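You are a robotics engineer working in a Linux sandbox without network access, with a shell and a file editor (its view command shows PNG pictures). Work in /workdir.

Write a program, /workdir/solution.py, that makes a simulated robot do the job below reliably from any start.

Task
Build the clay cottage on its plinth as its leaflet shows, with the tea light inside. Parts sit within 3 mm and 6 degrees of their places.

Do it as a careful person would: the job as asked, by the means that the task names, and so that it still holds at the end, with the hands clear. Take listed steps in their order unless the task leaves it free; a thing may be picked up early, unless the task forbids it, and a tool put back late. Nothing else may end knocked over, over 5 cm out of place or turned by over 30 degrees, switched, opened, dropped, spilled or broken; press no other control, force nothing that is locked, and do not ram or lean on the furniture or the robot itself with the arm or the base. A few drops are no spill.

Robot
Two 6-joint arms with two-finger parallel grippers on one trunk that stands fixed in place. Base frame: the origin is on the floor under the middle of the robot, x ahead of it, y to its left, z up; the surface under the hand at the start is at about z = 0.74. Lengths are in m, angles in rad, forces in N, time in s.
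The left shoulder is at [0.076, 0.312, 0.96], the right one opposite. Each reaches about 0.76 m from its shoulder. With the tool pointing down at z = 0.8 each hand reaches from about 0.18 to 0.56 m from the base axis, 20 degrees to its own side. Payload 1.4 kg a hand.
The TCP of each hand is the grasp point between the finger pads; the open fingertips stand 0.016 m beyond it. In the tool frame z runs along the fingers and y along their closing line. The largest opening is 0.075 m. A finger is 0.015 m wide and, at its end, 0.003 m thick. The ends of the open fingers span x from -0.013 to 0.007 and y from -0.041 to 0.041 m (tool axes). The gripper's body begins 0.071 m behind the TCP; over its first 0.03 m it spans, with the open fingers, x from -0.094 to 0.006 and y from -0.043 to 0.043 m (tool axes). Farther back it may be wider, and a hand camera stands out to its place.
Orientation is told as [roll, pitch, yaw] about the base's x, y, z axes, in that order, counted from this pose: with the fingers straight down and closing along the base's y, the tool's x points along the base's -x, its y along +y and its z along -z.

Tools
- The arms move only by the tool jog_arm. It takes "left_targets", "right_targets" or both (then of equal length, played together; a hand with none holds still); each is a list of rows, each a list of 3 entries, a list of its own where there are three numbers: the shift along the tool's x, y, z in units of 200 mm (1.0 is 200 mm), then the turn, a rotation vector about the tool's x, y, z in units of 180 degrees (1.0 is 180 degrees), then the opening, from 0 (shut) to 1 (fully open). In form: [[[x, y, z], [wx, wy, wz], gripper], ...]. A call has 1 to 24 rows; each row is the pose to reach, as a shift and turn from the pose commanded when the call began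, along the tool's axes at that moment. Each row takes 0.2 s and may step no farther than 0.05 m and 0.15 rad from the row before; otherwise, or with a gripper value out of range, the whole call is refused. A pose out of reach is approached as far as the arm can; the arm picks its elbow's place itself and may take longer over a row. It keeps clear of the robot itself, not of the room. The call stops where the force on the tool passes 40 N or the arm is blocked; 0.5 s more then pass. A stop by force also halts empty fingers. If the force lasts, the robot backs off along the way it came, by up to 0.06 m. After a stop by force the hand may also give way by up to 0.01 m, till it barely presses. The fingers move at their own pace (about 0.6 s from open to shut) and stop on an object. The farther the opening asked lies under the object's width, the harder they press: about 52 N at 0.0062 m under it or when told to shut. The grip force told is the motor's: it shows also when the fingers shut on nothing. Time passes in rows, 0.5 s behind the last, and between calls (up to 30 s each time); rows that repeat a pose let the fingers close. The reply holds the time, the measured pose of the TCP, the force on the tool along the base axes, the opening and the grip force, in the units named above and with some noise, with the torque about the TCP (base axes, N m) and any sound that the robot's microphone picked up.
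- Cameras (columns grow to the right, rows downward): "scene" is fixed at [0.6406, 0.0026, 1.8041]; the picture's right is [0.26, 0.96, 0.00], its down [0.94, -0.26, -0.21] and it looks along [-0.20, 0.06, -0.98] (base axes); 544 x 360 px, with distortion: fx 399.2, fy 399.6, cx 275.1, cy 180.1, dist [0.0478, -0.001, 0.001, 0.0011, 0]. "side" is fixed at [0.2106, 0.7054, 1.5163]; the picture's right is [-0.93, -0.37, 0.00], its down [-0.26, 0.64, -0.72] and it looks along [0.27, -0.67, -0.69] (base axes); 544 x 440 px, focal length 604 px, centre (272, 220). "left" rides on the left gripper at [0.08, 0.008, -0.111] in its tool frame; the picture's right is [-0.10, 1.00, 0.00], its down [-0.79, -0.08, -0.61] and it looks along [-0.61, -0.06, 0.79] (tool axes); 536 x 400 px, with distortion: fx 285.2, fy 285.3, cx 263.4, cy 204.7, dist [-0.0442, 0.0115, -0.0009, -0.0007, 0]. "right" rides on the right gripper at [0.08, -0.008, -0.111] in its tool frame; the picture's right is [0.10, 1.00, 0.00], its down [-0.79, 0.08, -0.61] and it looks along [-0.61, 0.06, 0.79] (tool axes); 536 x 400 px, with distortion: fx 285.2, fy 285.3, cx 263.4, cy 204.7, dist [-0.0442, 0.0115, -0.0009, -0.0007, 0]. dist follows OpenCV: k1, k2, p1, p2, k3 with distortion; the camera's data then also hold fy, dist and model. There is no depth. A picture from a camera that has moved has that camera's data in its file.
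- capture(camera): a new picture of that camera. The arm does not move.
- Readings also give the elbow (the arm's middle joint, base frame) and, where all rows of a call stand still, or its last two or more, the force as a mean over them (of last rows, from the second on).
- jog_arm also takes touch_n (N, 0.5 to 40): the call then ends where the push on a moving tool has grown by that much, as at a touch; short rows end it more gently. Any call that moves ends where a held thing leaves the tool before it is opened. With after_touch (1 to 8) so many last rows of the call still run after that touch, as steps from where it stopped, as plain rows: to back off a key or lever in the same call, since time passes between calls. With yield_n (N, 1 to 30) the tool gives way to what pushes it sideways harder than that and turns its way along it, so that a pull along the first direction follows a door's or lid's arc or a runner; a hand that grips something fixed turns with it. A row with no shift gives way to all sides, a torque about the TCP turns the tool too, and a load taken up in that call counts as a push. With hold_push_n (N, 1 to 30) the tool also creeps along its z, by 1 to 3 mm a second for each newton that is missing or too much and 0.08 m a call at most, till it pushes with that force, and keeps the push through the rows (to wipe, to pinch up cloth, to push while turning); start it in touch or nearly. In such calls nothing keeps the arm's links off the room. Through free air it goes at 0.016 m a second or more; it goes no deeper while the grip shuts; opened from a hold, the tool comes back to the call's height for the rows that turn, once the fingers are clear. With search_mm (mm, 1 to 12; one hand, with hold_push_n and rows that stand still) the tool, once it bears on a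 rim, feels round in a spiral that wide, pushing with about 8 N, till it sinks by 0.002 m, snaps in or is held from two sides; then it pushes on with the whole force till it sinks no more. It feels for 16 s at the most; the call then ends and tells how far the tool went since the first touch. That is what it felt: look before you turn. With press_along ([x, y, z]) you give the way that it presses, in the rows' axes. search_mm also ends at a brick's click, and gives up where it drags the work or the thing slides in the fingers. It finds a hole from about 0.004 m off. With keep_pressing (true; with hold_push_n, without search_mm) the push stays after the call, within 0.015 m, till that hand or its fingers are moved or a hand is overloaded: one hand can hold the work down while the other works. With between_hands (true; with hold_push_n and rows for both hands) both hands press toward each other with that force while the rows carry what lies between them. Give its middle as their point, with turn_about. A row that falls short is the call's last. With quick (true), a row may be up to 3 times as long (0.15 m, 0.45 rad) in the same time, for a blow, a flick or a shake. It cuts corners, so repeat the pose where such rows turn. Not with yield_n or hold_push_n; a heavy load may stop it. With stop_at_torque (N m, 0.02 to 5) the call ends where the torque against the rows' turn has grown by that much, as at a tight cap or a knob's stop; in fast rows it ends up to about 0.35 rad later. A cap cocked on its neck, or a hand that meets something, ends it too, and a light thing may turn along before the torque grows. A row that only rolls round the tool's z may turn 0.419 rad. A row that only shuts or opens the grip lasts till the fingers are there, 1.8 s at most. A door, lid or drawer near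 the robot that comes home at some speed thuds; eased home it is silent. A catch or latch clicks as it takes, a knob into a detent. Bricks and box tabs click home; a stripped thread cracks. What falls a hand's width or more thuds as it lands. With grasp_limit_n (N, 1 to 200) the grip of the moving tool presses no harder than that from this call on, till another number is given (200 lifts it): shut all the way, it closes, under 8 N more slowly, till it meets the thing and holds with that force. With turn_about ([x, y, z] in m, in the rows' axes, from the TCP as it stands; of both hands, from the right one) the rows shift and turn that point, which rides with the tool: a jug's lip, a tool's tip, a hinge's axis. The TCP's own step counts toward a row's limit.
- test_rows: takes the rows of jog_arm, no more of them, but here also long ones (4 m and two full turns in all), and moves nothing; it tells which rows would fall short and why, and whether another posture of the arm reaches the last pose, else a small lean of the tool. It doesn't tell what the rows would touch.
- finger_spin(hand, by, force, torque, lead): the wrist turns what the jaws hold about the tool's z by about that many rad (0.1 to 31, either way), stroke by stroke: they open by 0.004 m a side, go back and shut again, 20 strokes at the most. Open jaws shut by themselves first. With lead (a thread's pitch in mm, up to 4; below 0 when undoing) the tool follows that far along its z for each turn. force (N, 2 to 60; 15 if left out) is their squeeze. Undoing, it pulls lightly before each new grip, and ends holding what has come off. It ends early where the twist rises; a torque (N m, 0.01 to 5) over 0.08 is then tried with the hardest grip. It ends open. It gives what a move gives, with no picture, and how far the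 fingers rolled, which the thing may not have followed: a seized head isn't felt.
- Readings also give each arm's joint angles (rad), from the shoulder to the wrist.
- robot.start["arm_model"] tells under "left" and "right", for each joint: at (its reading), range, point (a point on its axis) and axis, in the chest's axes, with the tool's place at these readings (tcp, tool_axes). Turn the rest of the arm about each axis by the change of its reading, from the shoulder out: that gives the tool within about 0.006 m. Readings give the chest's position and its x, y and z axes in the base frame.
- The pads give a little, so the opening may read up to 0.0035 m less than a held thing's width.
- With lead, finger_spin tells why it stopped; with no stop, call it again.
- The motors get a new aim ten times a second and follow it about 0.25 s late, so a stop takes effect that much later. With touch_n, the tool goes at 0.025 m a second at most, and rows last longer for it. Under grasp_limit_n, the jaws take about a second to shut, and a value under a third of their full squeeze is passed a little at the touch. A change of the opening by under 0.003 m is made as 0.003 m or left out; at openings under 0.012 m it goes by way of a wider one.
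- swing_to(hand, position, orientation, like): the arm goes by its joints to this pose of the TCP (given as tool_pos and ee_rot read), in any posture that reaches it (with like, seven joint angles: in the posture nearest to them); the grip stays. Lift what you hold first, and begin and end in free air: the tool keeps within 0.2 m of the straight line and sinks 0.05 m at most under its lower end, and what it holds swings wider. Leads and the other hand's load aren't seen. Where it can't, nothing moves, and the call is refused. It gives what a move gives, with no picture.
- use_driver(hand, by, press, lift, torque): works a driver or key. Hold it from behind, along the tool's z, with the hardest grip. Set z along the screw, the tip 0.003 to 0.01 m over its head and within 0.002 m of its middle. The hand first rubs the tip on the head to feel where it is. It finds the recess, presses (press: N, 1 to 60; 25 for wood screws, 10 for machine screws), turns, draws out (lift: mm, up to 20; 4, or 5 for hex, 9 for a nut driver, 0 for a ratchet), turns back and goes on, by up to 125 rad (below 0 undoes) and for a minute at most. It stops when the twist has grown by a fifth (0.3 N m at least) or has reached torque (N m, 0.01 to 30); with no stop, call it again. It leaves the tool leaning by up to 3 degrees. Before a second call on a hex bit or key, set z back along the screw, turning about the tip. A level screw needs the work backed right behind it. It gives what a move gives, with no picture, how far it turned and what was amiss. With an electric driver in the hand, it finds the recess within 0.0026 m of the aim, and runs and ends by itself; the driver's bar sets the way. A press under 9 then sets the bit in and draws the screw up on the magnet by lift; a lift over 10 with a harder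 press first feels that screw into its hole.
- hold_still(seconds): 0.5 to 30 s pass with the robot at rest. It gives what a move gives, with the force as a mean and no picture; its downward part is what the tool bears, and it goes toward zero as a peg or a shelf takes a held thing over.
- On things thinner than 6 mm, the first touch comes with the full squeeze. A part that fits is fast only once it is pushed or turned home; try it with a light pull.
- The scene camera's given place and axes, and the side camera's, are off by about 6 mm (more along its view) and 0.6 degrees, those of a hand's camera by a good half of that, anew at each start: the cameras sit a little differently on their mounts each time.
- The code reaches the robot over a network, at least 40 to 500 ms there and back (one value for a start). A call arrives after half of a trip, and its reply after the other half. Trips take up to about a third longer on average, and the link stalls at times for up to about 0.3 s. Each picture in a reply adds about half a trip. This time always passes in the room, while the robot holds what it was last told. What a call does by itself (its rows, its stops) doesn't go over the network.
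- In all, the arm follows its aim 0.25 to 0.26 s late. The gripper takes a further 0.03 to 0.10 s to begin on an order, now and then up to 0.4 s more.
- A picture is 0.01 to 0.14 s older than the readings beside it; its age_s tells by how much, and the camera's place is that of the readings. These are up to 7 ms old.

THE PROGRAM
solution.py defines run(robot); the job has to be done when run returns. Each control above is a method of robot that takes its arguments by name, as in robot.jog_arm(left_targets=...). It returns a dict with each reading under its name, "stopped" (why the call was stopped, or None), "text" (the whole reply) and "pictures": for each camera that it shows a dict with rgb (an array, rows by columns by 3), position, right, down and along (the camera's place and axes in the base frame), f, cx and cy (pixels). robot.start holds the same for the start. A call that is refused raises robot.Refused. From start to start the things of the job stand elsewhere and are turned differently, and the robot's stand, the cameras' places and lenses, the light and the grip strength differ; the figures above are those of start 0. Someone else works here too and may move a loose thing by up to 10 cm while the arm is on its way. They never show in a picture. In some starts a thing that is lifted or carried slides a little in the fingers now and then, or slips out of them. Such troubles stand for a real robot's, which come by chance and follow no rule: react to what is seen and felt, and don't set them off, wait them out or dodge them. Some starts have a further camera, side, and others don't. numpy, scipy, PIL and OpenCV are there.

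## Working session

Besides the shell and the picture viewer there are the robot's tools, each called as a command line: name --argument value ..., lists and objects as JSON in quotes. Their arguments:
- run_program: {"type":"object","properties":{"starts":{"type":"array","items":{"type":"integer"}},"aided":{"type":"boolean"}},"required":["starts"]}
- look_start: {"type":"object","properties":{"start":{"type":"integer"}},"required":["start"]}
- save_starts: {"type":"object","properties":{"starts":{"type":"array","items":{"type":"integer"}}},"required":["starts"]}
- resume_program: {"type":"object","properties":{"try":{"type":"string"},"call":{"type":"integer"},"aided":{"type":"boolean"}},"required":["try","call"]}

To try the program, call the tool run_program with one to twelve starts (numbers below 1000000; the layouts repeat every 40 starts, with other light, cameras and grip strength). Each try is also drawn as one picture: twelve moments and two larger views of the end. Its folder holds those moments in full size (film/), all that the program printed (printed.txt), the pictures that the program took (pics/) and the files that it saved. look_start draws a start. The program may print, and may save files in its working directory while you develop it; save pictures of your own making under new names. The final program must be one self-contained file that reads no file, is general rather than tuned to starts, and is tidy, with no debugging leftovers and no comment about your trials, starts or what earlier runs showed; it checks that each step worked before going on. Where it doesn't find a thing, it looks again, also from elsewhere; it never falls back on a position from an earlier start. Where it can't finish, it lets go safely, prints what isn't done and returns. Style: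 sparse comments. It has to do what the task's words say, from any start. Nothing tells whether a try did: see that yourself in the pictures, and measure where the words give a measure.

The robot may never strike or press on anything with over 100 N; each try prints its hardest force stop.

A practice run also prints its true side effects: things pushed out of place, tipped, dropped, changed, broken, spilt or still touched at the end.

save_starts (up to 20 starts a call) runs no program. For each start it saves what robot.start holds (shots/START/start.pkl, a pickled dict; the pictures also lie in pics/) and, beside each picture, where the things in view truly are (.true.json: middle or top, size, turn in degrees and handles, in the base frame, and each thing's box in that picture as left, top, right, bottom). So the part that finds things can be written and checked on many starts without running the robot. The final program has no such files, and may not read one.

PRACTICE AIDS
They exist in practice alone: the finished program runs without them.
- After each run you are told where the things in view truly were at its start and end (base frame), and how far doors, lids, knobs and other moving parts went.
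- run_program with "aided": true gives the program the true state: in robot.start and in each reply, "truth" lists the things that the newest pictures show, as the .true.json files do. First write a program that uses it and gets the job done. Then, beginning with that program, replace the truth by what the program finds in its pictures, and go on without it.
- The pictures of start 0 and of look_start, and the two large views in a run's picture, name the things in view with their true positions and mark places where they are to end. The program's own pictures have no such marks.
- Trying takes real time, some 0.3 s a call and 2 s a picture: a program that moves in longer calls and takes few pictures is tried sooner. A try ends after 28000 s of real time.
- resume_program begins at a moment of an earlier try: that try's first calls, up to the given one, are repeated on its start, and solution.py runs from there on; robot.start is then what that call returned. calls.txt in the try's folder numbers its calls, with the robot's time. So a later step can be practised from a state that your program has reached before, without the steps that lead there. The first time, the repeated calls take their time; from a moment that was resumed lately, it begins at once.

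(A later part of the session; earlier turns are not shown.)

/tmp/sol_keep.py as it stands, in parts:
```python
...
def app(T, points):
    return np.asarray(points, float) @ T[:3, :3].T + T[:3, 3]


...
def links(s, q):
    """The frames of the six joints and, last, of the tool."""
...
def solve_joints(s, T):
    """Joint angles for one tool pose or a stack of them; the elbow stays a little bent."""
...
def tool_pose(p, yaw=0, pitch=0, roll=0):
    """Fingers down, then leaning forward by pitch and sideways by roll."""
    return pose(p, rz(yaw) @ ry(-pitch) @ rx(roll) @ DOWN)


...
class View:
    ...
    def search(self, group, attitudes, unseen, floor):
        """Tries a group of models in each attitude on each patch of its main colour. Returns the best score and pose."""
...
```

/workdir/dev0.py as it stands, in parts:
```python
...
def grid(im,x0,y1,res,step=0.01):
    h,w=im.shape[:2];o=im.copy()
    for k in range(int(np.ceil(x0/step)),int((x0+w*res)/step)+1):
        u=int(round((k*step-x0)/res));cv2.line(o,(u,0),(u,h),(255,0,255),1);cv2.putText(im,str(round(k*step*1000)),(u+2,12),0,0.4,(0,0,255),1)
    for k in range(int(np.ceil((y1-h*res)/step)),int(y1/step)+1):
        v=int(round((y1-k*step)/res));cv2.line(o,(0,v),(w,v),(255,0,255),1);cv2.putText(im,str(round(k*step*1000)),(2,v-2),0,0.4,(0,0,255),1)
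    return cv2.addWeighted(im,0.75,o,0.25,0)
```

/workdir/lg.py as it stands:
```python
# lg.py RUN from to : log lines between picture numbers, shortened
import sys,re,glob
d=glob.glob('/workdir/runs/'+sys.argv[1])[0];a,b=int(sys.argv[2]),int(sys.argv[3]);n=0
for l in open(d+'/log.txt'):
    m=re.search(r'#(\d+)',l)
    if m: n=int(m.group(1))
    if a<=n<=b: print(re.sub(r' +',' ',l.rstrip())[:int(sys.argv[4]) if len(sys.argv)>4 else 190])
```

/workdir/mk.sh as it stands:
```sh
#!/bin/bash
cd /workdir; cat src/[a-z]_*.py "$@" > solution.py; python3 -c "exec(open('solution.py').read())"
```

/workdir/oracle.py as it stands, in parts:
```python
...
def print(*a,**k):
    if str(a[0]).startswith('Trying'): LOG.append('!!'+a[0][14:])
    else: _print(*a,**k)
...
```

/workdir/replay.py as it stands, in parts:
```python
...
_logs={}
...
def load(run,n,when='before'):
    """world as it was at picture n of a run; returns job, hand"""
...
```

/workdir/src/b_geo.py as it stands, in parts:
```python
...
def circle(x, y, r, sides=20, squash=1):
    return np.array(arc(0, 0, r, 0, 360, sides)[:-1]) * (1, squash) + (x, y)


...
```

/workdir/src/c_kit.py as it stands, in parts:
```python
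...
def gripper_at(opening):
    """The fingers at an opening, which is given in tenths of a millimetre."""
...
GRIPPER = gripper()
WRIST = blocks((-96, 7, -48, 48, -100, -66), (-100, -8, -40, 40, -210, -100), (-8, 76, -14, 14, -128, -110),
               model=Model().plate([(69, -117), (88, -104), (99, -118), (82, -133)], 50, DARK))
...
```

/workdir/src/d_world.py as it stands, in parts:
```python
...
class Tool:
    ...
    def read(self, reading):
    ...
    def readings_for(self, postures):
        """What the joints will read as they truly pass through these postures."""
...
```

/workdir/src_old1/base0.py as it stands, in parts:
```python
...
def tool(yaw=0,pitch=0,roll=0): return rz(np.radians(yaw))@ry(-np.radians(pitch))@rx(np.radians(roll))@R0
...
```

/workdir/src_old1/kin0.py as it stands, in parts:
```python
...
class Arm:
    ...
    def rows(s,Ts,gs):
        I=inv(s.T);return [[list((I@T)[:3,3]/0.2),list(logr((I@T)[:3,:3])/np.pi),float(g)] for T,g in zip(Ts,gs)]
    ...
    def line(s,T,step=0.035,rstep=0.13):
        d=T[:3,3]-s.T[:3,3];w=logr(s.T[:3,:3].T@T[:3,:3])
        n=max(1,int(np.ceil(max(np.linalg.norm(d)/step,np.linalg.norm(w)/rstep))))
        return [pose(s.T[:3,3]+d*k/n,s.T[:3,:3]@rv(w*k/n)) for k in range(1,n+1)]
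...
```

run_program --starts '[36]' --aided true

```text
start 36: the program ran to its end; ended at 148 s after 690 calls; force stops 0; side effects: none; picture: runs/028_start36/film.png
truly, at the start (base frame, m): cottage plinth middle [0.439, -0.036, 0.747], turned 75.0 degrees; doorway gable middle [0.464, 0.274, 0.789], turned -87.0 degrees; window gable middle [0.47, 0.169, 0.789], turned -87.0 degrees; side wall middle [0.409, 0.271, 0.773], turned -87.0 degrees; side wall middle [0.415, 0.167, 0.773], turned -87.0 degrees; clay door middle [0.36, 0.164, 0.768], turned -87.0 degrees; clay fence middle [0.355, 0.268, 0.763], turned -87.0 degrees; roof half middle [0.485, -0.238, 0.752], turned -80.0 degrees; roof half middle [0.204, -0.302, 0.752], turned 165.0 degrees; roof ridge middle [0.327, -0.227, 0.756], turned -88.0 degrees; chimney middle [0.329, -0.274, 0.763], turned -88.0 degrees; poplar tree middle [0.331, -0.319, 0.78], turned -88.0 degrees; round tree middle [0.333, -0.364, 0.766], turned -88.0 degrees; battery tea light middle [0.202, 0.126, 0.758], turned 58.0 degrees; slotted board middle [0.412, 0.219, 0.747], turned -87.0 degrees; peg board middle [0.33, -0.294, 0.747], turned -88.0 degrees
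truly, at the end (base frame, m): cottage plinth middle [0.439, -0.036, 0.747], turned 75.0 degrees; doorway gable middle [0.464, 0.274, 0.789], turned -87.0 degrees; window gable middle [0.47, 0.169, 0.789], turned -87.0 degrees; side wall middle [0.409, 0.271, 0.773], turned -87.0 degrees; side wall middle [0.415, 0.167, 0.773], turned -87.0 degrees; clay door middle [0.36, 0.164, 0.768], turned -87.0 degrees; clay fence middle [0.355, 0.268, 0.763], turned -87.0 degrees; roof half middle [0.485, -0.238, 0.752], turned -80.0 degrees; roof half middle [0.204, -0.302, 0.752], turned 165.0 degrees; roof ridge middle [0.327, -0.227, 0.756], turned -88.0 degrees; chimney middle [0.329, -0.274, 0.763], turned -88.0 degrees; poplar tree middle [0.331, -0.319, 0.78], turned -88.0 degrees; round tree middle [0.333, -0.364, 0.766], turned -88.0 degrees; battery tea light middle [0.202, 0.126, 0.758], turned 58.0 degrees; clock movement middle [0.292, -0.561, 0.774], turned -98.0 degrees; sunflower dial middle [0.439, -0.515, 0.749], turned -80.0 degrees
left hand would fall short: row 23, 24 (row 23: the arm would meet the robot's body; short by 0.008 m and 0.0 rad; no clear posture reaches the last pose from here)
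```

```bash
cd /workdir && ./mk.sh dev_live.py && cat > t.py <<'E'
exec(open('dev2.py').read())
import re
D=pickle.load(open('runs/028_start36/body.pkl','rb'));rows=[];c=collections.Counter()
for d in D:
    t=d['text'];m=re.search(r'\(row (\d+): ([^;]*);',t)
    why=m.group(2) if m else 'free' if 'short' not in t else t[:80];c[re.sub(r'[\d.]+','',why)]+=1
    k=int(m.group(1))-1 if m else 24
    rows.append((d['s'],d['Ts'],k,why))
print(c)
pickle.dump(rows,open('v/body.pkl','wb'))
import matplotlib;matplotlib.use('Agg');import matplotlib.pyplot as plt
f,ax=plt.subplots(2,2,figsize=(14,9));ax=ax.ravel()
for s,Ts,k,why in rows:
    T=Ts[min(k,23)];V=app(T,np.r_[WRIST.verts,GRIPPER.verts]);r=V[V[:,0].argmin()]
    col='r' if 'body' in why and k>0 else 'k' if 'body' in why else 'g'
    ax[0].plot(r[1]*s,r[0],col+'.');ax[1].plot(r[2],r[0],col+'.')
    wr=app(T,(-0.044,0,-0.1663));ax[2].plot(wr[1]*s,wr[0],col+'.');ax[3].plot(T[1,3]*s,T[0,3],col+'.')
for a,t in zip(ax,['rear x vs y','rear x vs z','wrist x vs y','tcp x vs y']): a.set_title(t);a.grid()
plt.tight_layout();plt.savefig('v/body.png',dpi=80)
E
python t.py;  cat v/or_a.txt v/or_b.txt | cut -c1-60
```

```text
Counter({"the arm would meet the robot's body": 483, 'free': 182, 'joint  at its end ( is at the shoulder)': 15})
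0 OK cpu 199 sim 1081 looks 290 calls 449 SLIDE plin [-41, -
20 OK cpu 154 sim 907 looks 248 calls 377 SLIDE plin [-82, 3Traceback (most recent call last):
  File "/workdir/t.py", line 11, in <module>
    import matplotlib;matplotlib.use('Agg');import matplotlib.pyplot as plt
    ^^^^^^^^^^^^^^^^^
ModuleNotFoundError: No module named 'matplotlib'
```

```bash
cd /workdir && pkill -f oracle.py; cat > t.py <<'E'
exec(open('dev2.py').read())
rows=pickle.load(open('v/body.pkl','rb'))
im=np.full((900,1400,3),255,np.uint8)
def plot(k,x,y,col,xr,yr):
    ox,oy=(k%2)*700,(k//2)*450
    cv2.circle(im,(int(ox+40+(x-xr[0])/(xr[1]-xr[0])*640),int(oy+420-(y-yr[0])/(yr[1]-yr[0])*400)),2,col,-1)
R=[((-.35,.7),(0.0,0.25)),((.75,1.25),(0.0,.25)),((-.35,.7),(0.05,0.3)),((-.35,.7),(0.0,0.4))]
for k,(xr,yr) in enumerate(R):
    ox,oy=(k%2)*700,(k//2)*450
    for x in np.arange(np.ceil(xr[0]*10)/10,xr[1],0.1):
        u=int(ox+40+(x-xr[0])/(xr[1]-xr[0])*640);cv2.line(im,(u,oy+20),(u,oy+420),(220,220,220));cv2.putText(im,'%.1f'%x,(u-10,oy+438),0,.4,(0,0,0))
    for y in np.arange(yr[0],yr[1]+.001,0.05):
        v=int(oy+420-(y-yr[0])/(yr[1]-yr[0])*400);cv2.line(im,(ox+40,v),(ox+680,v),(220,220,220));cv2.putText(im,'%.2f'%y,(ox+2,v),0,.4,(0,0,0))
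    cv2.putText(im,['rear x vs y','rear x vs z','wrist x vs y','tcp x vs y'][k],(ox+300,oy+14),0,.5,(0,0,0))
for s,Ts,k,why in rows:
    T=Ts[min(k,23)];V=app(T,np.r_[WRIST.verts,GRIPPER.verts]);r=V[V[:,0].argmin()]
    col=(0,0,255) if 'body' in why and k>0 else (0,0,0) if 'body' in why else (0,170,0)
    plot(0,r[1]*s,r[0],col,*R[0]);plot(1,r[2],r[0],col,*R[1])
    wr=app(T,(-0.044,0,-0.1663));plot(2,wr[1]*s,wr[0],col,*R[2]);plot(3,T[1,3]*s,T[0,3],col,*R[3])
cv2.imwrite('v/body.png',im)
E
python t.py
```

```text
(no output)
```

View /workdir/v/body.png

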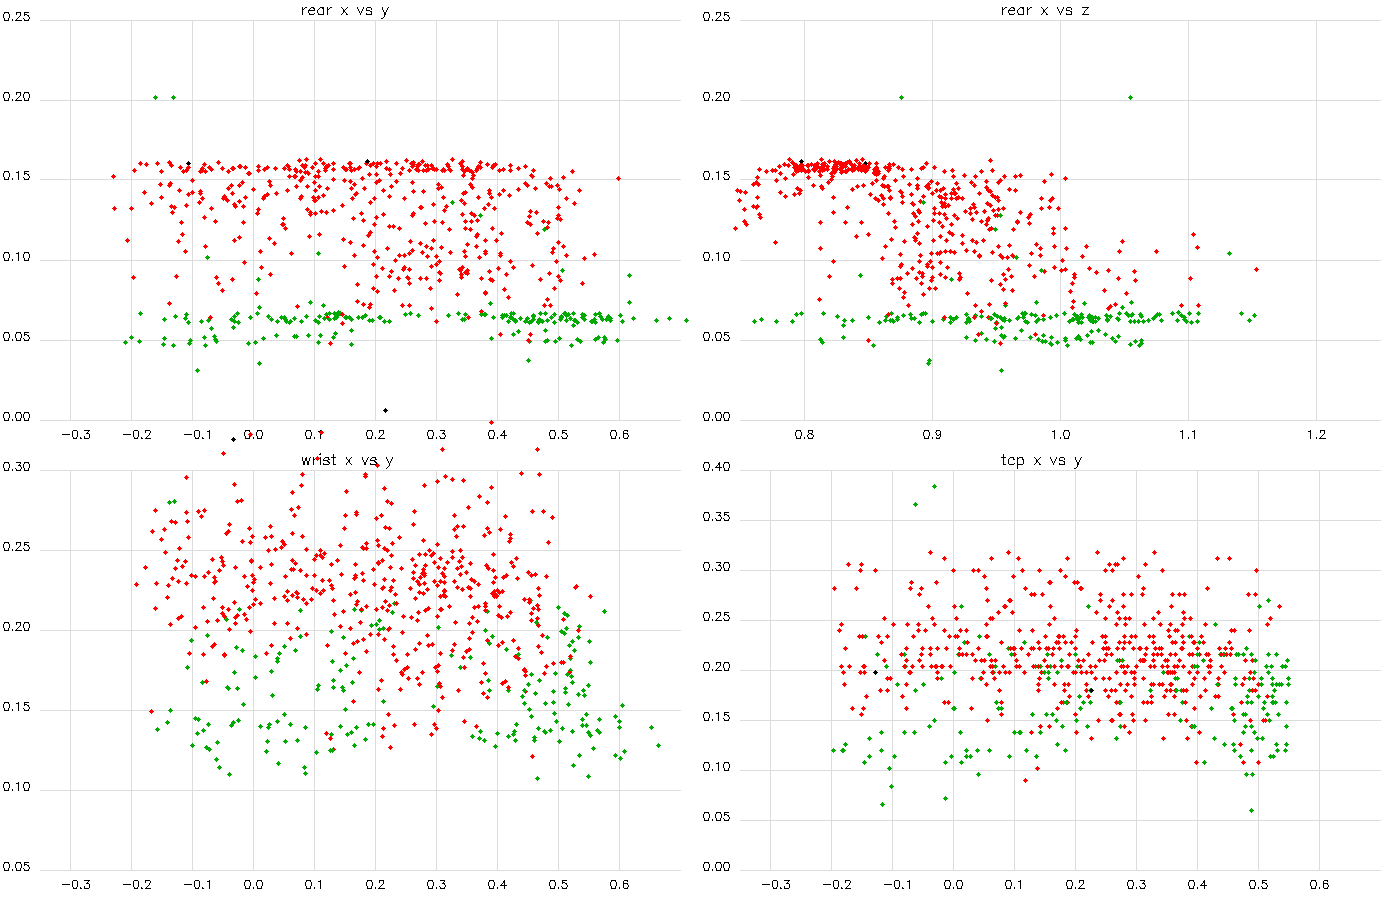

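```bash
cd /workdir && sed -n '/^class Block/,$p;/^Block =/,$p' src/b_geo.py | head -120; grep -n "points" src/b_geo.py | head
```

```text
class Block:
    """A solid whose place is taken as given."""
    known = True

    def __init__(self, model, T):
        self.model, self.T = model, T


class Crowd:
    """Solids on a floor, to be kept clear of."""

    def __init__(self, bodies, floor=TABLE):
        self.solids = [(body.model, inv(body.T)) for body in bodies if body.known]
        self.floor = floor

    def distances(self, points):
        return np.min([points[:, 2] - self.floor] + [model.distances(app(T, points)) for model, T in self.solids], 0)

    def rooms(self, blocks):
        """How near the blocks come to the floor and to each solid."""
        rooms = np.full(1 + len(self.solids), FAR)
        for block in blocks:
            points, middle = app(block.T, block.model.skin), app(block.T, block.model.middle)
            rooms[0] = min(rooms[0], points[:, 2].min() - self.floor)
            for k, (model, T) in enumerate(self.solids, 1):
                at = app(T, middle)
                if norm(at - at.clip(*model.bounds)) < block.model.radius:
                    rooms[k] = min(rooms[k], model.distances(app(T, points)).min() - block.model.fuzz)
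        return rooms

    def room(self, blocks):
        return self.rooms(blocks).min()


def bounding_planes(points):
    normals = np.r_[ConvexHull(points).equations[:, :3], np.eye(3), -np.eye(3)]
    kept = normals[:1]
    for normal in normals:
        if (kept @ normal).max() < 0.995:
            kept = np.r_[kept, [normal]]
    return np.c_[kept, -(points @ kept.T).max(0)]


def skin(points, step):
    """Points that cover a convex hull."""
    hull = ConvexHull(points)
    found = [points[hull.vertices]]
    for corners in points[hull.simplices]:
        n = int(norm(corners - np.roll(corners, 1, 0)).max() / step) + 1
        found.append(np.array([(i, j, n - i - j) for i in range(n + 1) for j in range(n + 1 - i)]) / n @ corners)
    found = np.concatenate(found)
    return found[np.unique(np.round(found / step), axis=0, return_index=True)[1]]


def arc(x, y, r, start, end, steps):
    return [(x + r * np.cos(a * DEG), y + r * np.sin(a * DEG)) for a in np.linspace(start, end, steps + 1)]


def circle(x, y, r, sides=20, squash=1):
    return np.array(arc(0, 0, r, 0, 360, sides)[:-1]) * (1, squash) + (x, y)


def box(x0, x1, y0, y1):
    return [(x0, y0), (x1, y0), (x1, y1), (x0, y1)]


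def slot(x, y, length, width):
    return box(x - length / 2, x + length / 2, y - width / 2, y + width / 2)


def rounded(hx, hy, r, steps):
    corners = [(1, 1), (-1, 1), (-1, -1), (1, -1)]
    return [p for k, (a, b) in enumerate(corners) for p in arc(a * (hx - r), b * (hy - r), r, 90 * k, 90 * k + 90, steps)]


def mirrored(half):
    return list(half) + [(-x, y) for x, y in half[::-1] if x > 1e-6]


class Lens:
    """A camera's optics. Pixels are those of the ideal pinhole until they are bent."""

    def __init__(self, picture):
        self.f = np.array([picture['f'], picture.get('fy', picture['f'])], float)
        self.c = np.array([picture['cx'], picture['cy']], float)
        self.dist = np.array(picture.get('dist', np.zeros(5)), float)
        self.h, self.w = picture['rgb'].shape[:2]

    def pixel(self, X):
        return X[..., :2] / X[..., 2:].clip(1e-3) * self.f + self.c

    def ray(self, uv):
        return np.concatenate([(uv - self.c) / self.f, np.ones_like(uv[..., :1])], -1)

    def bend(self, uv):
        k1, k2, p1, p2, k3 = self.dist
        x, y = np.moveaxis((uv - self.c) / self.f, -1, 0)
        r = np.minimum(x * x + y * y, 2.5)
        xy = np.stack([x * k + 2 * p1 * x * y + p2 * (r + 2 * x * x), y * k + p1 * (r + 2 * y * y) + 2 * p2 * x * y], -1)
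        return xy * self.f + self.c

    def inside(self, uv, margin):
        return np.all((uv > margin) & (uv < (self.w - 1 - margin, self.h - 1 - margin)), -1)

    def sample(self, image, uv):
        at = self.bend(uv).astype(np.float32)
        return cv2.remap(image, at[..., 0], at[..., 1], cv2.INTER_LINEAR, borderMode=cv2.BORDER_REPLICATE)

    def pick(self, image, uv):
        at = np.round(uv).astype(int)
        return image[at[..., 1].clip(0, self.h - 1), at[..., 0].clip(0, self.w - 1)]


def clip_near(P, near):
    out = []
    for a, b in zip(P, np.roll(P, -1, 0)):
        if a[2] >= near:
            out.append(a)
        if (a[2] >= near) != (b[2] >= near):
6:    """Flat-faced solids, given in millimetres, with sample points along their edges."""
15:        points = np.c_[poly, np.full(len(poly), z)] * MM
16:        self.verts += list(points if T is None else app(T, points))
85:        self.points = V[self.ends[:, 0]] + self.share * along
97:    def distances(self, points):
98:        """About how far points lie outside the solids' convex hulls."""
99:        found = np.full(len(points), FAR)
100:        near = np.all((points > self.bounds[0]) & (points < self.bounds[1]), 1)
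102:            found[near] = np.minimum(found[near], (planes[:, :3] @ points[near].T + planes[:, 3:]).max(0))
121:    def distances(self, points):
```

```bash
cd /workdir && python lg.py 027_start108 199 250 150 | grep -v "^ *[0-9]* #"; echo; python lg.py 027_start41 162 182 150
```

```text
1242 DONE roof 2 [-0.1 -0.1 -0.2 -0.1 0.5 -0.2] True
1242 FETCH roof 1 [ 766. -364. 738.]
1278 LOCATE roof 1 True
1300 found roof 1 [ 765. -363. 739.] 127
1300 FETCH roof 1 [ 765. -363. 739.]
1321 LOCATE roof 1 True
1341 found roof 1 [ 761. -363. 739.] 127
1341 FETCH roof 1 [ 761. -363. 739.]
1361 LOCATE roof 1 True
1381 found roof 1 [ 760. -362. 739.] 127
1381 FETCH roof 1 [ 760. -362. 739.]
1403 LOCATE roof 1 True
1424 found roof 1 [ 759. -362. 739.] 127
1424 FETCH roof 1 [ 759. -362. 739.]
1446 LOCATE roof 1 True
1467 found roof 1 [ 756. -361. 740.] 126
1467 FETCH roof 1 [ 756. -361. 740.]
1487 LOCATE roof 1 True
1510 found roof 1 [ 754. -359. 740.] 126
1510 FETCH roof 1 [ 754. -359. 740.]
1532 LOCATE roof 1 True
1553 found roof 1 [ 749. -360. 740.] 125
1553 FETCH roof 1 [ 749. -360. 740.]
1574 LOCATE roof 1 True
1577 found roof 1 [ 671. -355. 739.] 119
1577 RELAY roof 1
1590 GRASP roof 1 right cost 2.4 pitch 37 [ 671. -354. 739.] take [ 0. 7. 17.]

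 773 #162 R at[-4.7 -1.0 -0.1 -0.0 0.8 0.3] PL:167/0.92/1.00 r2:260/0.84/0.94
 773 FEEL r2 0/1/0 (-3.9 -1.2 3.1 t0.1 l0.2) (-2.7 0.3 1.2 t0.2 l-0.1) seen (-4.7 -1.0 -0.1 t0.8 l0.0) pl 0.8
 773 IN r2 5 1
 778 OPEN r2 [ 0.1 -0.4 0. ] [-0.7 0.2 0.6]
 781 #163 L at[-2.6 -2.4 0.4 -0.3 1.2 -0.2] PL:129/0.95/1.00 r2:215/0.71/0.89 MOVED r2[2.0 -1.4 0.5 -0.2 0.4 -0.5]
 781 #164 R at[-0.5 -1.2 -0.4 -0.1 1.1 0.2] PL:39/0.94/0.99 r2:342/0.91/0.94 MOVED r2[2.1 1.3 -0.7 0.2 -0.1 0.4]
 781 DONE roof 2 [-0.5 -1.2 -0.4 -0.1 1.1 0.2] True
 781 FETCH roof 1 [635. 68. 739.]
 798 #165 L r1:304/0.79/0.95
 802 #166 L PL:33/1.00/1.00 r1:348/0.71/0.96
 804 #167 L PL:50/0.97/1.00 r1:346/0.69/0.97
 813 LOCATE roof 1 True
 818 #168 L PL:354/0.87/1.00 r1:369/0.32/0.17
 828 #169 S PL:525/0.97/0.99
 838 #170 L PL:208/0.93/1.00 r1:217/0.95/0.95
 838 found roof 1 [632. 74. 739.] 9
 838 FETCH roof 1 [632. 74. 739.]
 844 #171 L r1:318/0.83/0.96
 847 #172 L PL:42/1.00/1.00 r1:349/0.71/0.97
 850 #173 L PL:51/1.00/1.00 r1:343/0.73/0.97
 859 LOCATE roof 1 True
 863 #174 L PL:357/0.89/1.00 r1:370/0.90/0.92 MOVED r1[17.2 -2.4 -0.4 -0.0 0.1 12.1]
 863 found roof 1 [603. 91. 738.] 21
 863 FETCH roof 1 [603. 91. 738.]
 863 RELAY roof 1
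 863 TROUBLE in relay_plan no grasp brings the roof to its place
 878 LOCATE plinth True
 886 #175 R PL:348/0.86/1.00
 886 found plinth [482. 16. 753.] -81
 886 LOCATE roof 1 True
 896 #176 L PL:246/0.91/1.00 r1:370/0.82/0.94
 896 found roof 1 [604. 91. 739.] 21
 896 FETCH roof 1 [604. 91. 739.]
 896 RELAY roof 1
 896 TROUBLE in relay_plan no grasp brings the roof to its place
 915 LOCATE plinth True
 924 #177 L PL:361/0.90/0.99
 924 found plinth [482. 16. 753.] -81
 924 LOCATE roof 1 True
 930 #178 L PL:315/0.89/1.00 r1:370/0.81/0.95
 930 found roof 1 [604. 91. 739.] 21
 930 RELAY roof 1
 949 #179 R PL:223/0.89/1.00 w2:136/0.53/0.79 r1:324/0.72/0.92
 949 GRASP roof 1 left cost 2.5 pitch 30 [604. 92. 739.] take [ 0. 40. 17.]
 955 #180 L to[-52.1 -0.3 -92.1 -0.3 0.0 0.2] lag[0.9 0.5 4.4] PL:276/0.93/1.00 r1:310/0.93/0.95
 959 #181 L to[-22.5 1.4 -39.5 -0.2 -0.0 -0.3] lag[3.1 0.5 5.1] PL:226/0.89/1.00 r1:309/0.89/0.96
 961 #182 L to[-9.6 0.1 -18.8 0.2 0.2 -0.2] lag[2.2 1.2 4.2] PL:176/0.90/1.00 r1:307/0.84/0.96
```

```bash
cd /workdir && cat > t.py <<'E'
exec(open('dev2.py').read())
rows=pickle.load(open('v/body.pkl','rb'))
G=gripper_at(375)
def pts(s,T):
    P=np.r_[app(T,G.skin),app(T,WRIST.skin)];P[:,1]*=s;return P
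def sd(P,b):
    return np.maximum(np.array(b[::2])-P,P-np.array(b[1::2])).max(1).min()
hit=[(pts(s,Ts[k]),s,Ts[k]) for s,Ts,k,why in rows if 'body' in why and k>0]
free=[pts(s,Ts[min(k,24)-1]) for s,Ts,k,why in rows if k>0]
def model(p): return [(-.1,p[0],-p[1],p[1],p[2],p[3]),(-.1,p[4],p[5],p[6],.8,p[7]),(-.1,p[4],-p[6],-p[5],.8,p[7]),(-.1,p[8],-p[9],p[9],.8,1.8)]
def ev(p):
    B=model(p);return np.array([min(sd(P,b) for b in B) for P,_,_ in hit]),np.array([min(sd(P,b) for b in B) for P in free])
def cost(p):
    h,f=ev(p);return (5*h.clip(0).sum()+(-f).clip(0).sum())*1e3
p=np.array([.162,.44,.775,.875,.125,.23,.37,1.05,.06,.06]);c=cost(p)
for step in .01,.005,.002:
  for it in range(3):
    for i in range(len(p)):
        for d in(step,-step):
            q=p.copy();q[i]+=d;cq=cost(q)
            if cq<c: p,c=q,cq;break
  print(step,p.round(3),c)
h,f=ev(p);print(np.percentile(h*1e3,[5,25,50,75,95,99,100]).round(1),np.percentile(f*1e3,[0,1,5,25,50]).round(1))
for i in np.argsort(-h)[:8]:
    _,s,T=hit[i];print('%.3f'%h[i],s,T[:3,3].round(3),solve_joints(s,T).round(2))
print(len(WRIST.skin),len(G.skin),WRIST.fuzz)
E
time python t.py
```

```text
0.01 [0.172 0.45  0.795 0.865 0.125 0.26  0.34  1.03  0.04  0.06 ] 3495.181145571199
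0.005 [0.172 0.445 0.8   0.865 0.13  0.265 0.34  1.015 0.04  0.06 ] 3300.0241608083215
0.002 [0.174 0.445 0.802 0.861 0.13  0.267 0.34  1.017 0.04  0.06 ] 2996.8803531236717
[-24.  -11.   -4.6  -1.2   1.9   5.2  11.8] [-36.5 -29.2 -18.4  -4.2   1.9]
0.012 -1 [ 0.132 -0.227  0.9  ] [ 1.18 -0.12  2.4   1.22  1.69 -0.45]
0.008 -1 [ 0.288 -0.158  0.757] [0.89 0.47 2.38 0.36 2.36 1.6 ]
0.008 -1 [ 0.186 -0.297  0.9  ] [ 0.09 -0.56  2.52  1.16  1.37 -1.38]
0.007 1 [0.222 0.132 0.85 ] [ 0.96 -0.44  2.81  0.12  1.85  0.23]
0.006 1 [0.198 0.357 0.9  ] [-0.23 -0.52  2.51  1.17  1.47 -1.95]
0.005 -1 [ 0.312 -0.434  0.77 ] [-0.55  0.32  2.94 -0.97  1.4  -0.26]
0.004 -1 [ 0.216 -0.221  0.85 ] [ 0.9   0.56  2.07  1.2   1.9  -0.48]
0.004 -1 [ 0.246 -0.341  0.8  ] [-0.04 -0.1   2.71  0.51  1.51 -1.88]
486 1767 0.006
real	1m27.732s
user	1m27.741s
sys	0m0.080s
```

```bash
cd /workdir && cat > t.py <<'E'
exec(open('replay.py').read())
for run in sorted(glob.glob('runs/027*'))[:8]:
    j,h,e=load(run[5:],140);out=[]
    for h in j.hands:
        for y,yaw,pit in (0.3,0,0),(0.3,1.3,0),(0.1,-0.9,0):
            T=tool_pose((0.22,y*h.s,0.76),yaw*h.s,pit);q=solve_joints(h.s,T);Tr=links(h.s,h.tool.readings_for([q])[0])[-1]
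            out.append(str(((app(T,(0.08,0,-0.11))-app(Tr,(0.08,0,-0.11)))*1e3).round().astype(int)[[0,2]]))
    print(run,*out);_logs.clear()
E
python t.py
```

```text
runs/027_start108 [-1  4] [4 1] [-1  4] [ 4 -2] [4 2] [ 0 -2]
runs/027_start36 [-3  0] [-11  -2] [1 0] [-10   5] [-10   7] [-2  4]
runs/027_start37 [-1  0] [-2 -2] [-2  1] [-3  6] [-9  7] [7 5]
runs/027_start41 [-7  4] [-7  6] [-1  3] [3 3] [-6  4] [8 3]
runs/027_start45 [ 3 -8] [ 4 -5] [-2 -8] [4 1] [12  5] [4 0]
runs/027_start49 [ 2 -6] [ 3 -3] [ 1 -5] [ 5 -3] [ 8 -2] [ 3 -3]
runs/027_start54 [-7  5] [1 1] [-3  4] [ 8 -3] [9 1] [-1 -3]
runs/027_start57 [ 3 -4] [-5  2] [ 7 -4] [ 0 -2] [3 2] [ 2 -2]
```

```bash
cd /workdir && python lg.py 027_start54 76 122 200 | cut -c1-230
```

```text
 428 #76 L to[-0.8 -0.9 -0.5 0.3 -0.1 -0.0] lag[2.3 1.7 4.1] SB:237/0.95/1.00 w1:183/0.73/0.99
 431 SHUT w1 [-0.2 -0.5 0.4] [ 0. 0.6 -0. ]
 431 gripped 7.0 of 8.0
 434 #77 L lag[-0.3 1. -4.1] w1:164/0.83/1.00 MOVED w1[2.3 1.3 1.2 0.1 -0.3 -3.2]
 434 PLACE wall 1 in hand [3.0 1.3 -0.0 0.1 -0.4 -3.2] pitch 29
 438 #78 R PL:533/0.94/1.00
 438 #79 L lag[0.1 0.7 1.5] PL:192/0.88/1.00 w1:85/0.71/0.97 MOVED w1[-2.5 0.3 2.1 1.0 3.8 -1.2]
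 441 #80 R at[-1.2 -3.1 76.7 -0.5 -0.3 0.1] PL:527/0.95/1.00 w1:85/0.84/0.96
 441 #81 L at[-1.6 -3.1 77.4 0.0 -0.3 -0.2] lag[-1.2 1.5 -1.3] PL:171/0.92/1.00 w1:53/0.62/0.98
 441 INSERT wall 1 68
 444 #82 R at[1.3 -1.7 71.8 -0.1 -8.2 -0.0] PL:526/0.92/1.00 w1:123/0.85/0.99
 444 #83 L at[0.7 -1.5 72.2 0.3 -8.2 -0.1] lag[-0.1 1.4 1.9] PL:196/0.88/1.00 w1:64/0.73/0.96
 450 #84 R at[-1.1 -3.2 44.0 -0.5 -0.8 0.3] PL:526/0.95/1.00 w1:161/0.63/0.98
 450 #85 L at[-1.4 -3.1 44.1 -0.4 -0.5 0.0] lag[-0.2 2.3 -0.1] PL:145/0.95/1.00 w1:33/0.68/0.97
 450 FEEL w1 180/-1/8 (-1.0 -1.5 68.2 t8.2 l-0.3) (1.9 -0.4 56.6 t8.2 l-0.1) (0.7 -0.4 45.2 t0.2 l0.0) seen (1.4 -3.1 43.8 t0.5 l0.4) pl 0.0
 450 IN w1 68 1
 450 INSERT wall 1 12
 454 #86 R at[-1.4 2.2 14.0 8.0 0.1 -0.1] PL:476/0.95/1.00 gW:213/0.22/0.63 w1:137/0.64/0.99
 454 #87 L at[-1.7 0.9 13.4 7.8 0.2 -0.1] lag[-0.3 1.2 -0.6] PL:196/0.86/1.00 w1:34/0.73/0.97
 461 TEXT None ["left hand out of reach, approached as far as the arm can: row 18 (row 18: the arm would meet the robot's body; short by 0.004 m and 0.017 rad)", "left joints allow a turn about the to
 462 TEXT None ["left hand out of reach, approached as far as the arm can: row 1 (row 1: the arm would meet the robot's body; short by 0.004 m and 0.017 rad)", "left joints allow a turn about the tool
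 463 #88 R at[-2.2 -3.2 8.5 7.2 0.5 -0.5] PL:483/0.94/1.00 gW:199/0.19/0.64 w1:160/0.62/0.98
 463 #89 L at[-2.4 -1.0 9.7 7.6 0.7 -0.5] lag[-0.2 1.1 0.5] PL:217/0.89/1.00 w1:37/0.76/0.93
 463 FEEL w1 0/-1/8 (-1.7 -0.9 12.9 t0.2 l7.8) (-0.4 2.3 7.7 t0.1 l7.4) (-0.2 2.9 7.7 t0.1 l7.3) seen (-2.4 1.0 9.1 t0.7 l7.6) pl 0.1
 468 #90 R at[-2.1 -13.7 9.0 4.9 0.3 -0.0] PL:490/0.93/1.00 gW:205/0.15/0.61 w1:145/0.61/0.99
 468 #91 L at[-2.5 -13.7 9.6 5.0 0.3 -0.1] lag[-4. 16. -4.5] PL:207/0.86/1.00 w1:69/0.55/0.84
 468 FEEL w1 0/-1/8 seen (-2.5 13.6 9.3 t0.3 l5.0) pl 0.0
 468 TROUBLE in insert the wall has missed its place
 480 LOCATE plinth True
 492 #92 R PL:523/0.93/1.00 w1:219/0.27/0.60
 492 found plinth [327. -5. 754.] -63
 492 LOCATE doorway gable True
 501 #93 R at[-0.2 0.7 -0.1 0.7 0.0 0.2] PL:552/0.94/1.00 gD:346/0.76/0.73
 501 found doorway gable [309. -14. 746.] -63
 501 LOCATE window gable True
 509 #94 R at[-0.3 0.1 0.3 0.3 -0.3 -0.5] PL:339/0.95/1.00 gW:303/0.75/0.73
 509 found window gable [367. 16. 746.] -64
 521 #95 R at[7.7 -93.4 31.3 -11.6 -3.8 0.4] PL:470/0.94/1.00 w1:86/0.68/0.31
 521 PLACE wall 1 in hand [0.1 -0.1 -0.2 -0.0 -0.2 0.2] pitch 28
 526 #96 R at[0.3 -11.5 95.7 -3.4 -0.6 1.9] PL:458/0.87/1.00 w1:206/0.76/0.92
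 526 #97 L lag[-2.4 2.4 0.8] PL:165/0.91/1.00 w1:78/0.96/0.93 MOVED w1[20.0 -1.0 6.4 -0.8 -4.1 0.8]
 530 #98 R at[0.9 -1.6 79.5 -0.7 -0.2 -0.1] PL:452/0.86/1.00 w1:232/0.14/0.48
 530 #99 L at[-2.4 -3.1 80.0 -0.6 2.2 -0.2] lag[-2.3 0.1 -2.1] PL:123/0.90/1.00 w1:135/0.88/0.92 MOVED w1[-2.0 0.0 1.2 0.1 2.2 -0.0]
 530 TROUBLE in place the wall sits badly in the fingers
 537 LOCATE plinth True
 546 #100 R PL:656/0.91/1.00 w1:246/0.13/0.66
 546 found plinth [327. -5. 754.] -63
 546 LOCATE doorway gable True
 553 #101 R at[-0.0 -0.0 -0.0 0.2 0.0 -0.1] PL:561/0.90/1.00 gD:298/0.76/0.90 w1:247/0.08/0.66 fen:182/0.00/0.00
 553 found doorway gable [308. -14. 746.] -63
 553 LOCATE window gable True
 553 #102 R at[-0.3 -0.1 0.1 0.4 -0.3 -0.4] PL:565/0.89/1.00 gW:227/0.58/0.84 w1:233/0.08/0.67 fen:171/0.00/0.08
 553 found window gable [367. 16. 746.] -64
 553 REST wall 1
 553 RELAY wall 1
 572 #103 R at[-2.4 -3.1 80.0 -0.6 2.2 -0.1] PL:598/0.92/0.99 w1:193/0.15/0.84 w2:176/0.43/0.87
 572 PLACE wall 1 in hand [0.0 0.0 0.0 -0.0 -0.0 0.0] pitch 31
 581 #104 R PL:593/0.93/1.00 w1:49/0.48/1.00
 581 #105 L lag[-0.6 3.6 1.4] w1:164/0.71/0.85 MOVED w1[-2.0 0.1 1.8 0.2 3.0 0.1]
 581 #106 R PL:600/0.93/1.00 w1:35/0.53/0.99
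 593 #107 R PL:525/0.93/0.99 w1:61/0.84/0.94
 593 #108 L PL:62/0.98/1.00 w1:154/0.63/0.54 MOVED w1[-2.0 0.2 1.2 0.3 2.1 0.1]
 593 INSERT wall 1 8
 595 #109 R PL:519/0.93/1.00 w1:54/0.80/0.94
 595 #110 L PL:65/0.96/1.00 w1:118/0.58/0.65 MOVED w1[-3.8 0.2 -1.2 0.5 4.2 0.4]
 600 #111 R PL:512/0.92/1.00 w1:60/0.81/0.89
 600 #112 L PL:43/0.95/1.00 w1:150/0.72/0.77
 600 FEEL w1 0/1/0 (-6.9 -1.2 12.9 t5.0 l-0.2) (-13.4 -1.7 13.4 t2.7 l0.5) seen (-12.9 -1.5 14.9 t3.0 l0.7) pl 0.0
 600 TROUBLE in insert the wall has missed its place
 610 LOCATE plinth True
 626 #113 R PL:683/0.94/1.00
 626 found plinth [327. -5. 754.] -63
 626 LOCATE doorway gable True
 626 #114 R at[-0.4 0.2 -0.0 0.1 -0.0 -0.2] PL:678/0.95/1.00 gD:261/0.80/0.83
 626 found doorway gable [308. -14. 746.] -63
 626 LOCATE window gable True
 626 #115 R at[-0.2 -3.2 -0.3 -1.3 -0.6 2.5] PL:695/0.94/1.00 gW:320/0.93/0.90 MOVED gW[0.1 -3.2 -0.4 -1.6 -0.3 3.0]
 626 found window gable [364. 14. 745.] -61
 626 REST wall 1
 626 RELAY wall 1
 669 #116 R PL:611/0.96/1.00 gW:309/0.50/0.64
 669 PLACE wall 1 in hand [0.0 -0.0 0.0 -0.0 0.0 -0.0] pitch 21
 676 #117 R PL:606/0.96/1.00 gW:304/0.53/0.70 w1:21/0.36/1.00
 676 #118 L lag[-3.4 -0.3 1.1] PL:47/1.00/1.00 w1:142/0.82/0.91 MOVED w1[-4.3 0.2 0.7 0.3 2.9 0.4]
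 689 #119 R PL:669/0.97/1.00 w1:99/0.06/0.89
 696 #120 R PL:671/0.98/1.00 w1:203/0.80/0.97 MOVED w1[-2.3 -1.4 -10.8 -2.1 -11.8 1.1]
 696 #121 L PL:105/0.91/1.00 w1:106/0.90/0.98 MOVED w1[-0.9 1.3 -0.6 0.4 0.1 -0.5]
 696 INSERT wall 1 8
 699 #122 R PL:672/0.97/1.00 w1:194/0.86/0.98
```

```bash
cd /workdir && grep -rh "out of reach" runs/*/log.txt | sed 's/.*as far as the arm can: //; s/", ".*//' | sed 's/short by/|/' | awk '{print}' | cut -c1-150 | sort | uniq -c | sort -rn | head -24; python lg.py 027_start54 122 135 170 | cut -c1-200
```

```text
     20 row 2 (row 2: the arm would meet the other arm; | 0.005 m and 0.0 rad)', "right joints allow a turn about the tool's z of: [1.047, 0.0]"]
     11 row 2 (row 2: the arm would meet the other arm; | 0.006 m and 0.0 rad)', "right joints allow a turn about the tool's z of: [1.047, 0.0]"]
     11 row 2 (row 2: the arm would meet the other arm; | 0.005 m and 0.0 rad)', "right joints allow a turn about the tool's z of: [0.873, 0.0]"]
     10 row 1 (row 1: the arm would meet the other arm; | 0.007 m and 0.017 rad)', "right joints allow a turn about the tool's z of: [1.047, 0.0]"]
     10 row 1 (row 1: the arm would meet the other arm; | 0.004 m and 0.0 rad)', "right joints allow a turn about the tool's z of: [1.047, 0.0]"]
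      8 row 1 (row 1: the arm would meet the other arm; | 0.019 m and 0.0 rad)', "right joints allow a turn about the tool's z of: [0.175, 0.0]"]
      8 row 1 (row 1: the arm would meet the other arm; | 0.003 m and 0.0 rad)', "right joints allow a turn about the tool's z of: [1.047, 0.0]"]
      7 row 1 (row 1: the arm would meet the other arm; | 0.007 m and 0.017 rad)', "right joints allow a turn about the tool's z of: [0.873, 0.0]"]
      7 row 1 (row 1: the arm would meet the other arm; | 0.007 m and 0.017 rad)', "right joints allow a turn about the tool's z of: [0.698, 0.0]", 'stops so 
      6 row 1 (row 1: the arm would meet the other arm; | 0.006 m and 0.017 rad)', "right joints allow a turn about the tool's z of: [1.047, 0.0]"]
      5 row 2 (row 2: the arm would meet the other arm; | 0.006 m and 0.0 rad)', "right joints allow a turn about the tool's z of: [0.698, 0.0]", 'stops so fa
      5 row 2 (row 2: the arm would meet the other arm; | 0.005 m and 0.0 rad)', "right joints allow a turn about the tool's z of: [0.698, 0.0]", 'stops so fa
      5 row 1 (row 1: the arm would meet the other arm; | 0.005 m and 0.0 rad)', "right joints allow a turn about the tool's z of: [1.047, 0.0]"]
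      5 row 1 (row 1: the arm would meet the other arm; | 0.004 m and 0.0 rad)', "right joints allow a turn about the tool's z of: [0.873, 0.0]"]
      4 row 1 (row 1: the arm would meet the other arm; | 0.003 m and 0.0 rad)', "right joints allow a turn about the tool's z of: [0.873, 0.0]"]
      3 row 2 (row 2: the arm would meet the other arm; | 0.006 m and 0.0 rad)', "right joints allow a turn about the tool's z of: [0.873, 0.0]"]
      3 row 2 (row 2: the arm would meet the other arm; | 0.004 m and 0.0 rad)', "right joints allow a turn about the tool's z of: [0.873, 0.0]"]
      3 row 1 (row 1: the arm would meet the other arm; | 0.019 m and 0.0 rad)', "right joints allow a turn about the tool's z of: [0.0, -2.443]"]
      3 row 1 (row 1: the arm would meet the other arm; | 0.016 m and 0.0 rad)', "right joints allow a turn about the tool's z of: [0.0, -2.443]"]
      3 row 1 (row 1: the arm would meet the other arm; | 0.015 m and 0.0 rad)', "right joints allow a turn about the tool's z of: [0.698, 0.0]", 'stops so fa
      3 row 1 (row 1: the arm would meet the other arm; | 0.008 m and 0.017 rad)', "right joints allow a turn about the tool's z of: [1.047, 0.0]"]
      3 row 1 (row 1: the arm would meet the other arm; | 0.008 m and 0.017 rad)', "right joints allow a turn about the tool's z of: [0.873, 0.0]"]
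      3 row 1 (row 1: the arm would meet the other arm; | 0.008 m and 0.017 rad)', "right joints allow a turn about the tool's z of: [0.698, 0.0]"]
      3 row 1 (row 1: the arm would meet the other arm; | 0.008 m and 0.0 rad)', "right joints allow a turn about the tool's z of: [1.047, 0.0]"]
 699 #122 R PL:672/0.97/1.00 w1:194/0.86/0.98
 699 #123 L PL:97/0.97/1.00 w1:111/0.90/1.00
 704 #124 R PL:673/0.98/1.00 w1:192/0.84/0.99
 704 #125 L PL:101/0.98/1.00 w1:114/0.84/1.00
 704 FEEL w1 0/1/0 (0.6 0.1 7.6 t0.1 l0.2) (-2.8 0.1 -0.6 t0.6 l0.3) seen (-2.3 -1.0 -0.2 t0.4 l0.3) pl 0.2
 704 IN w1 8 1
 706 OPEN w1 [-0.6 0. 0. ] [-0.7 -0.1 -0.4]
 709 #126 R PL:686/0.97/1.00 w1:307/0.92/0.98 MOVED gW[-0.3 2.1 0.1 1.6 0.6 -1.0]
 709 #127 L PL:57/0.99/1.00 w1:172/0.78/0.98
 709 DONE wall 1 [-115.8 37.1 -6.1 -0.3 0.6 -74.7] False
 719 #128 R PL:339/0.96/1.00 SB:534/0.89/1.00 w2:176/0.68/0.84
 719 GRASP wall 2 left cost 2.1 pitch 30 [439. 225. 744.] take [ 0. 0. 52.]
 724 #129 L to[-33.1 -1.6 -54.8 -1.6 -0.0 1.0] lag[ 0.6 -0. -2. ] PL:403/0.95/1.00 SB:174/0.96/1.00 w2:230/0.80/0.98 MOVED w2[-0.0 -1.6 0.0 -1.7 -0.3 0.1]
 726 #130 L to[-23.3 0.7 -39.6 0.8 -0.3 -0.2] lag[-1. 0.4 1.9] PL:385/0.95/1.00 SB:190/0.99/1.00 w2:182/0.80/0.95
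 728 #131 L to[-8.4 -1.8 -17.6 -0.0 -0.0 0.1] lag[0.5 1.3 1.6] PL:363/0.95/1.00 SB:219/0.99/1.00 gD:128/0.50/0.52 w2:222/0.61/0.95
 731 #132 L to[0.1 -0.0 -1.2 -0.6 -0.0 0.5] lag[1.8 1.1 3.5] PL:334/0.96/1.00 SB:229/0.99/1.00 gD:104/0.37/0.37 w2:215/0.63/0.94
 734 SHUT w2 [-0.5 -0.5 0.3] [ 0.4 -0.4 0.3]
 734 gripped 7.0 of 8.0
 737 #133 L lag[-1. 1.9 -4. ] PL:415/0.93/1.00 w2:114/0.82/1.00 MOVED w2[1.7 0.0 -0.2 -0.0 -1.4 0.5]
 737 PLACE wall 2 in hand [2.5 0.0 -1.7 -0.0 -1.5 0.5] pitch 29
 745 #134 R PL:339/0.93/1.00 w2:242/0.62/0.98
 745 #135 L lag[-0.3 1.4 1.5] PL:204/0.86/1.00 w2:109/0.72/0.96
```

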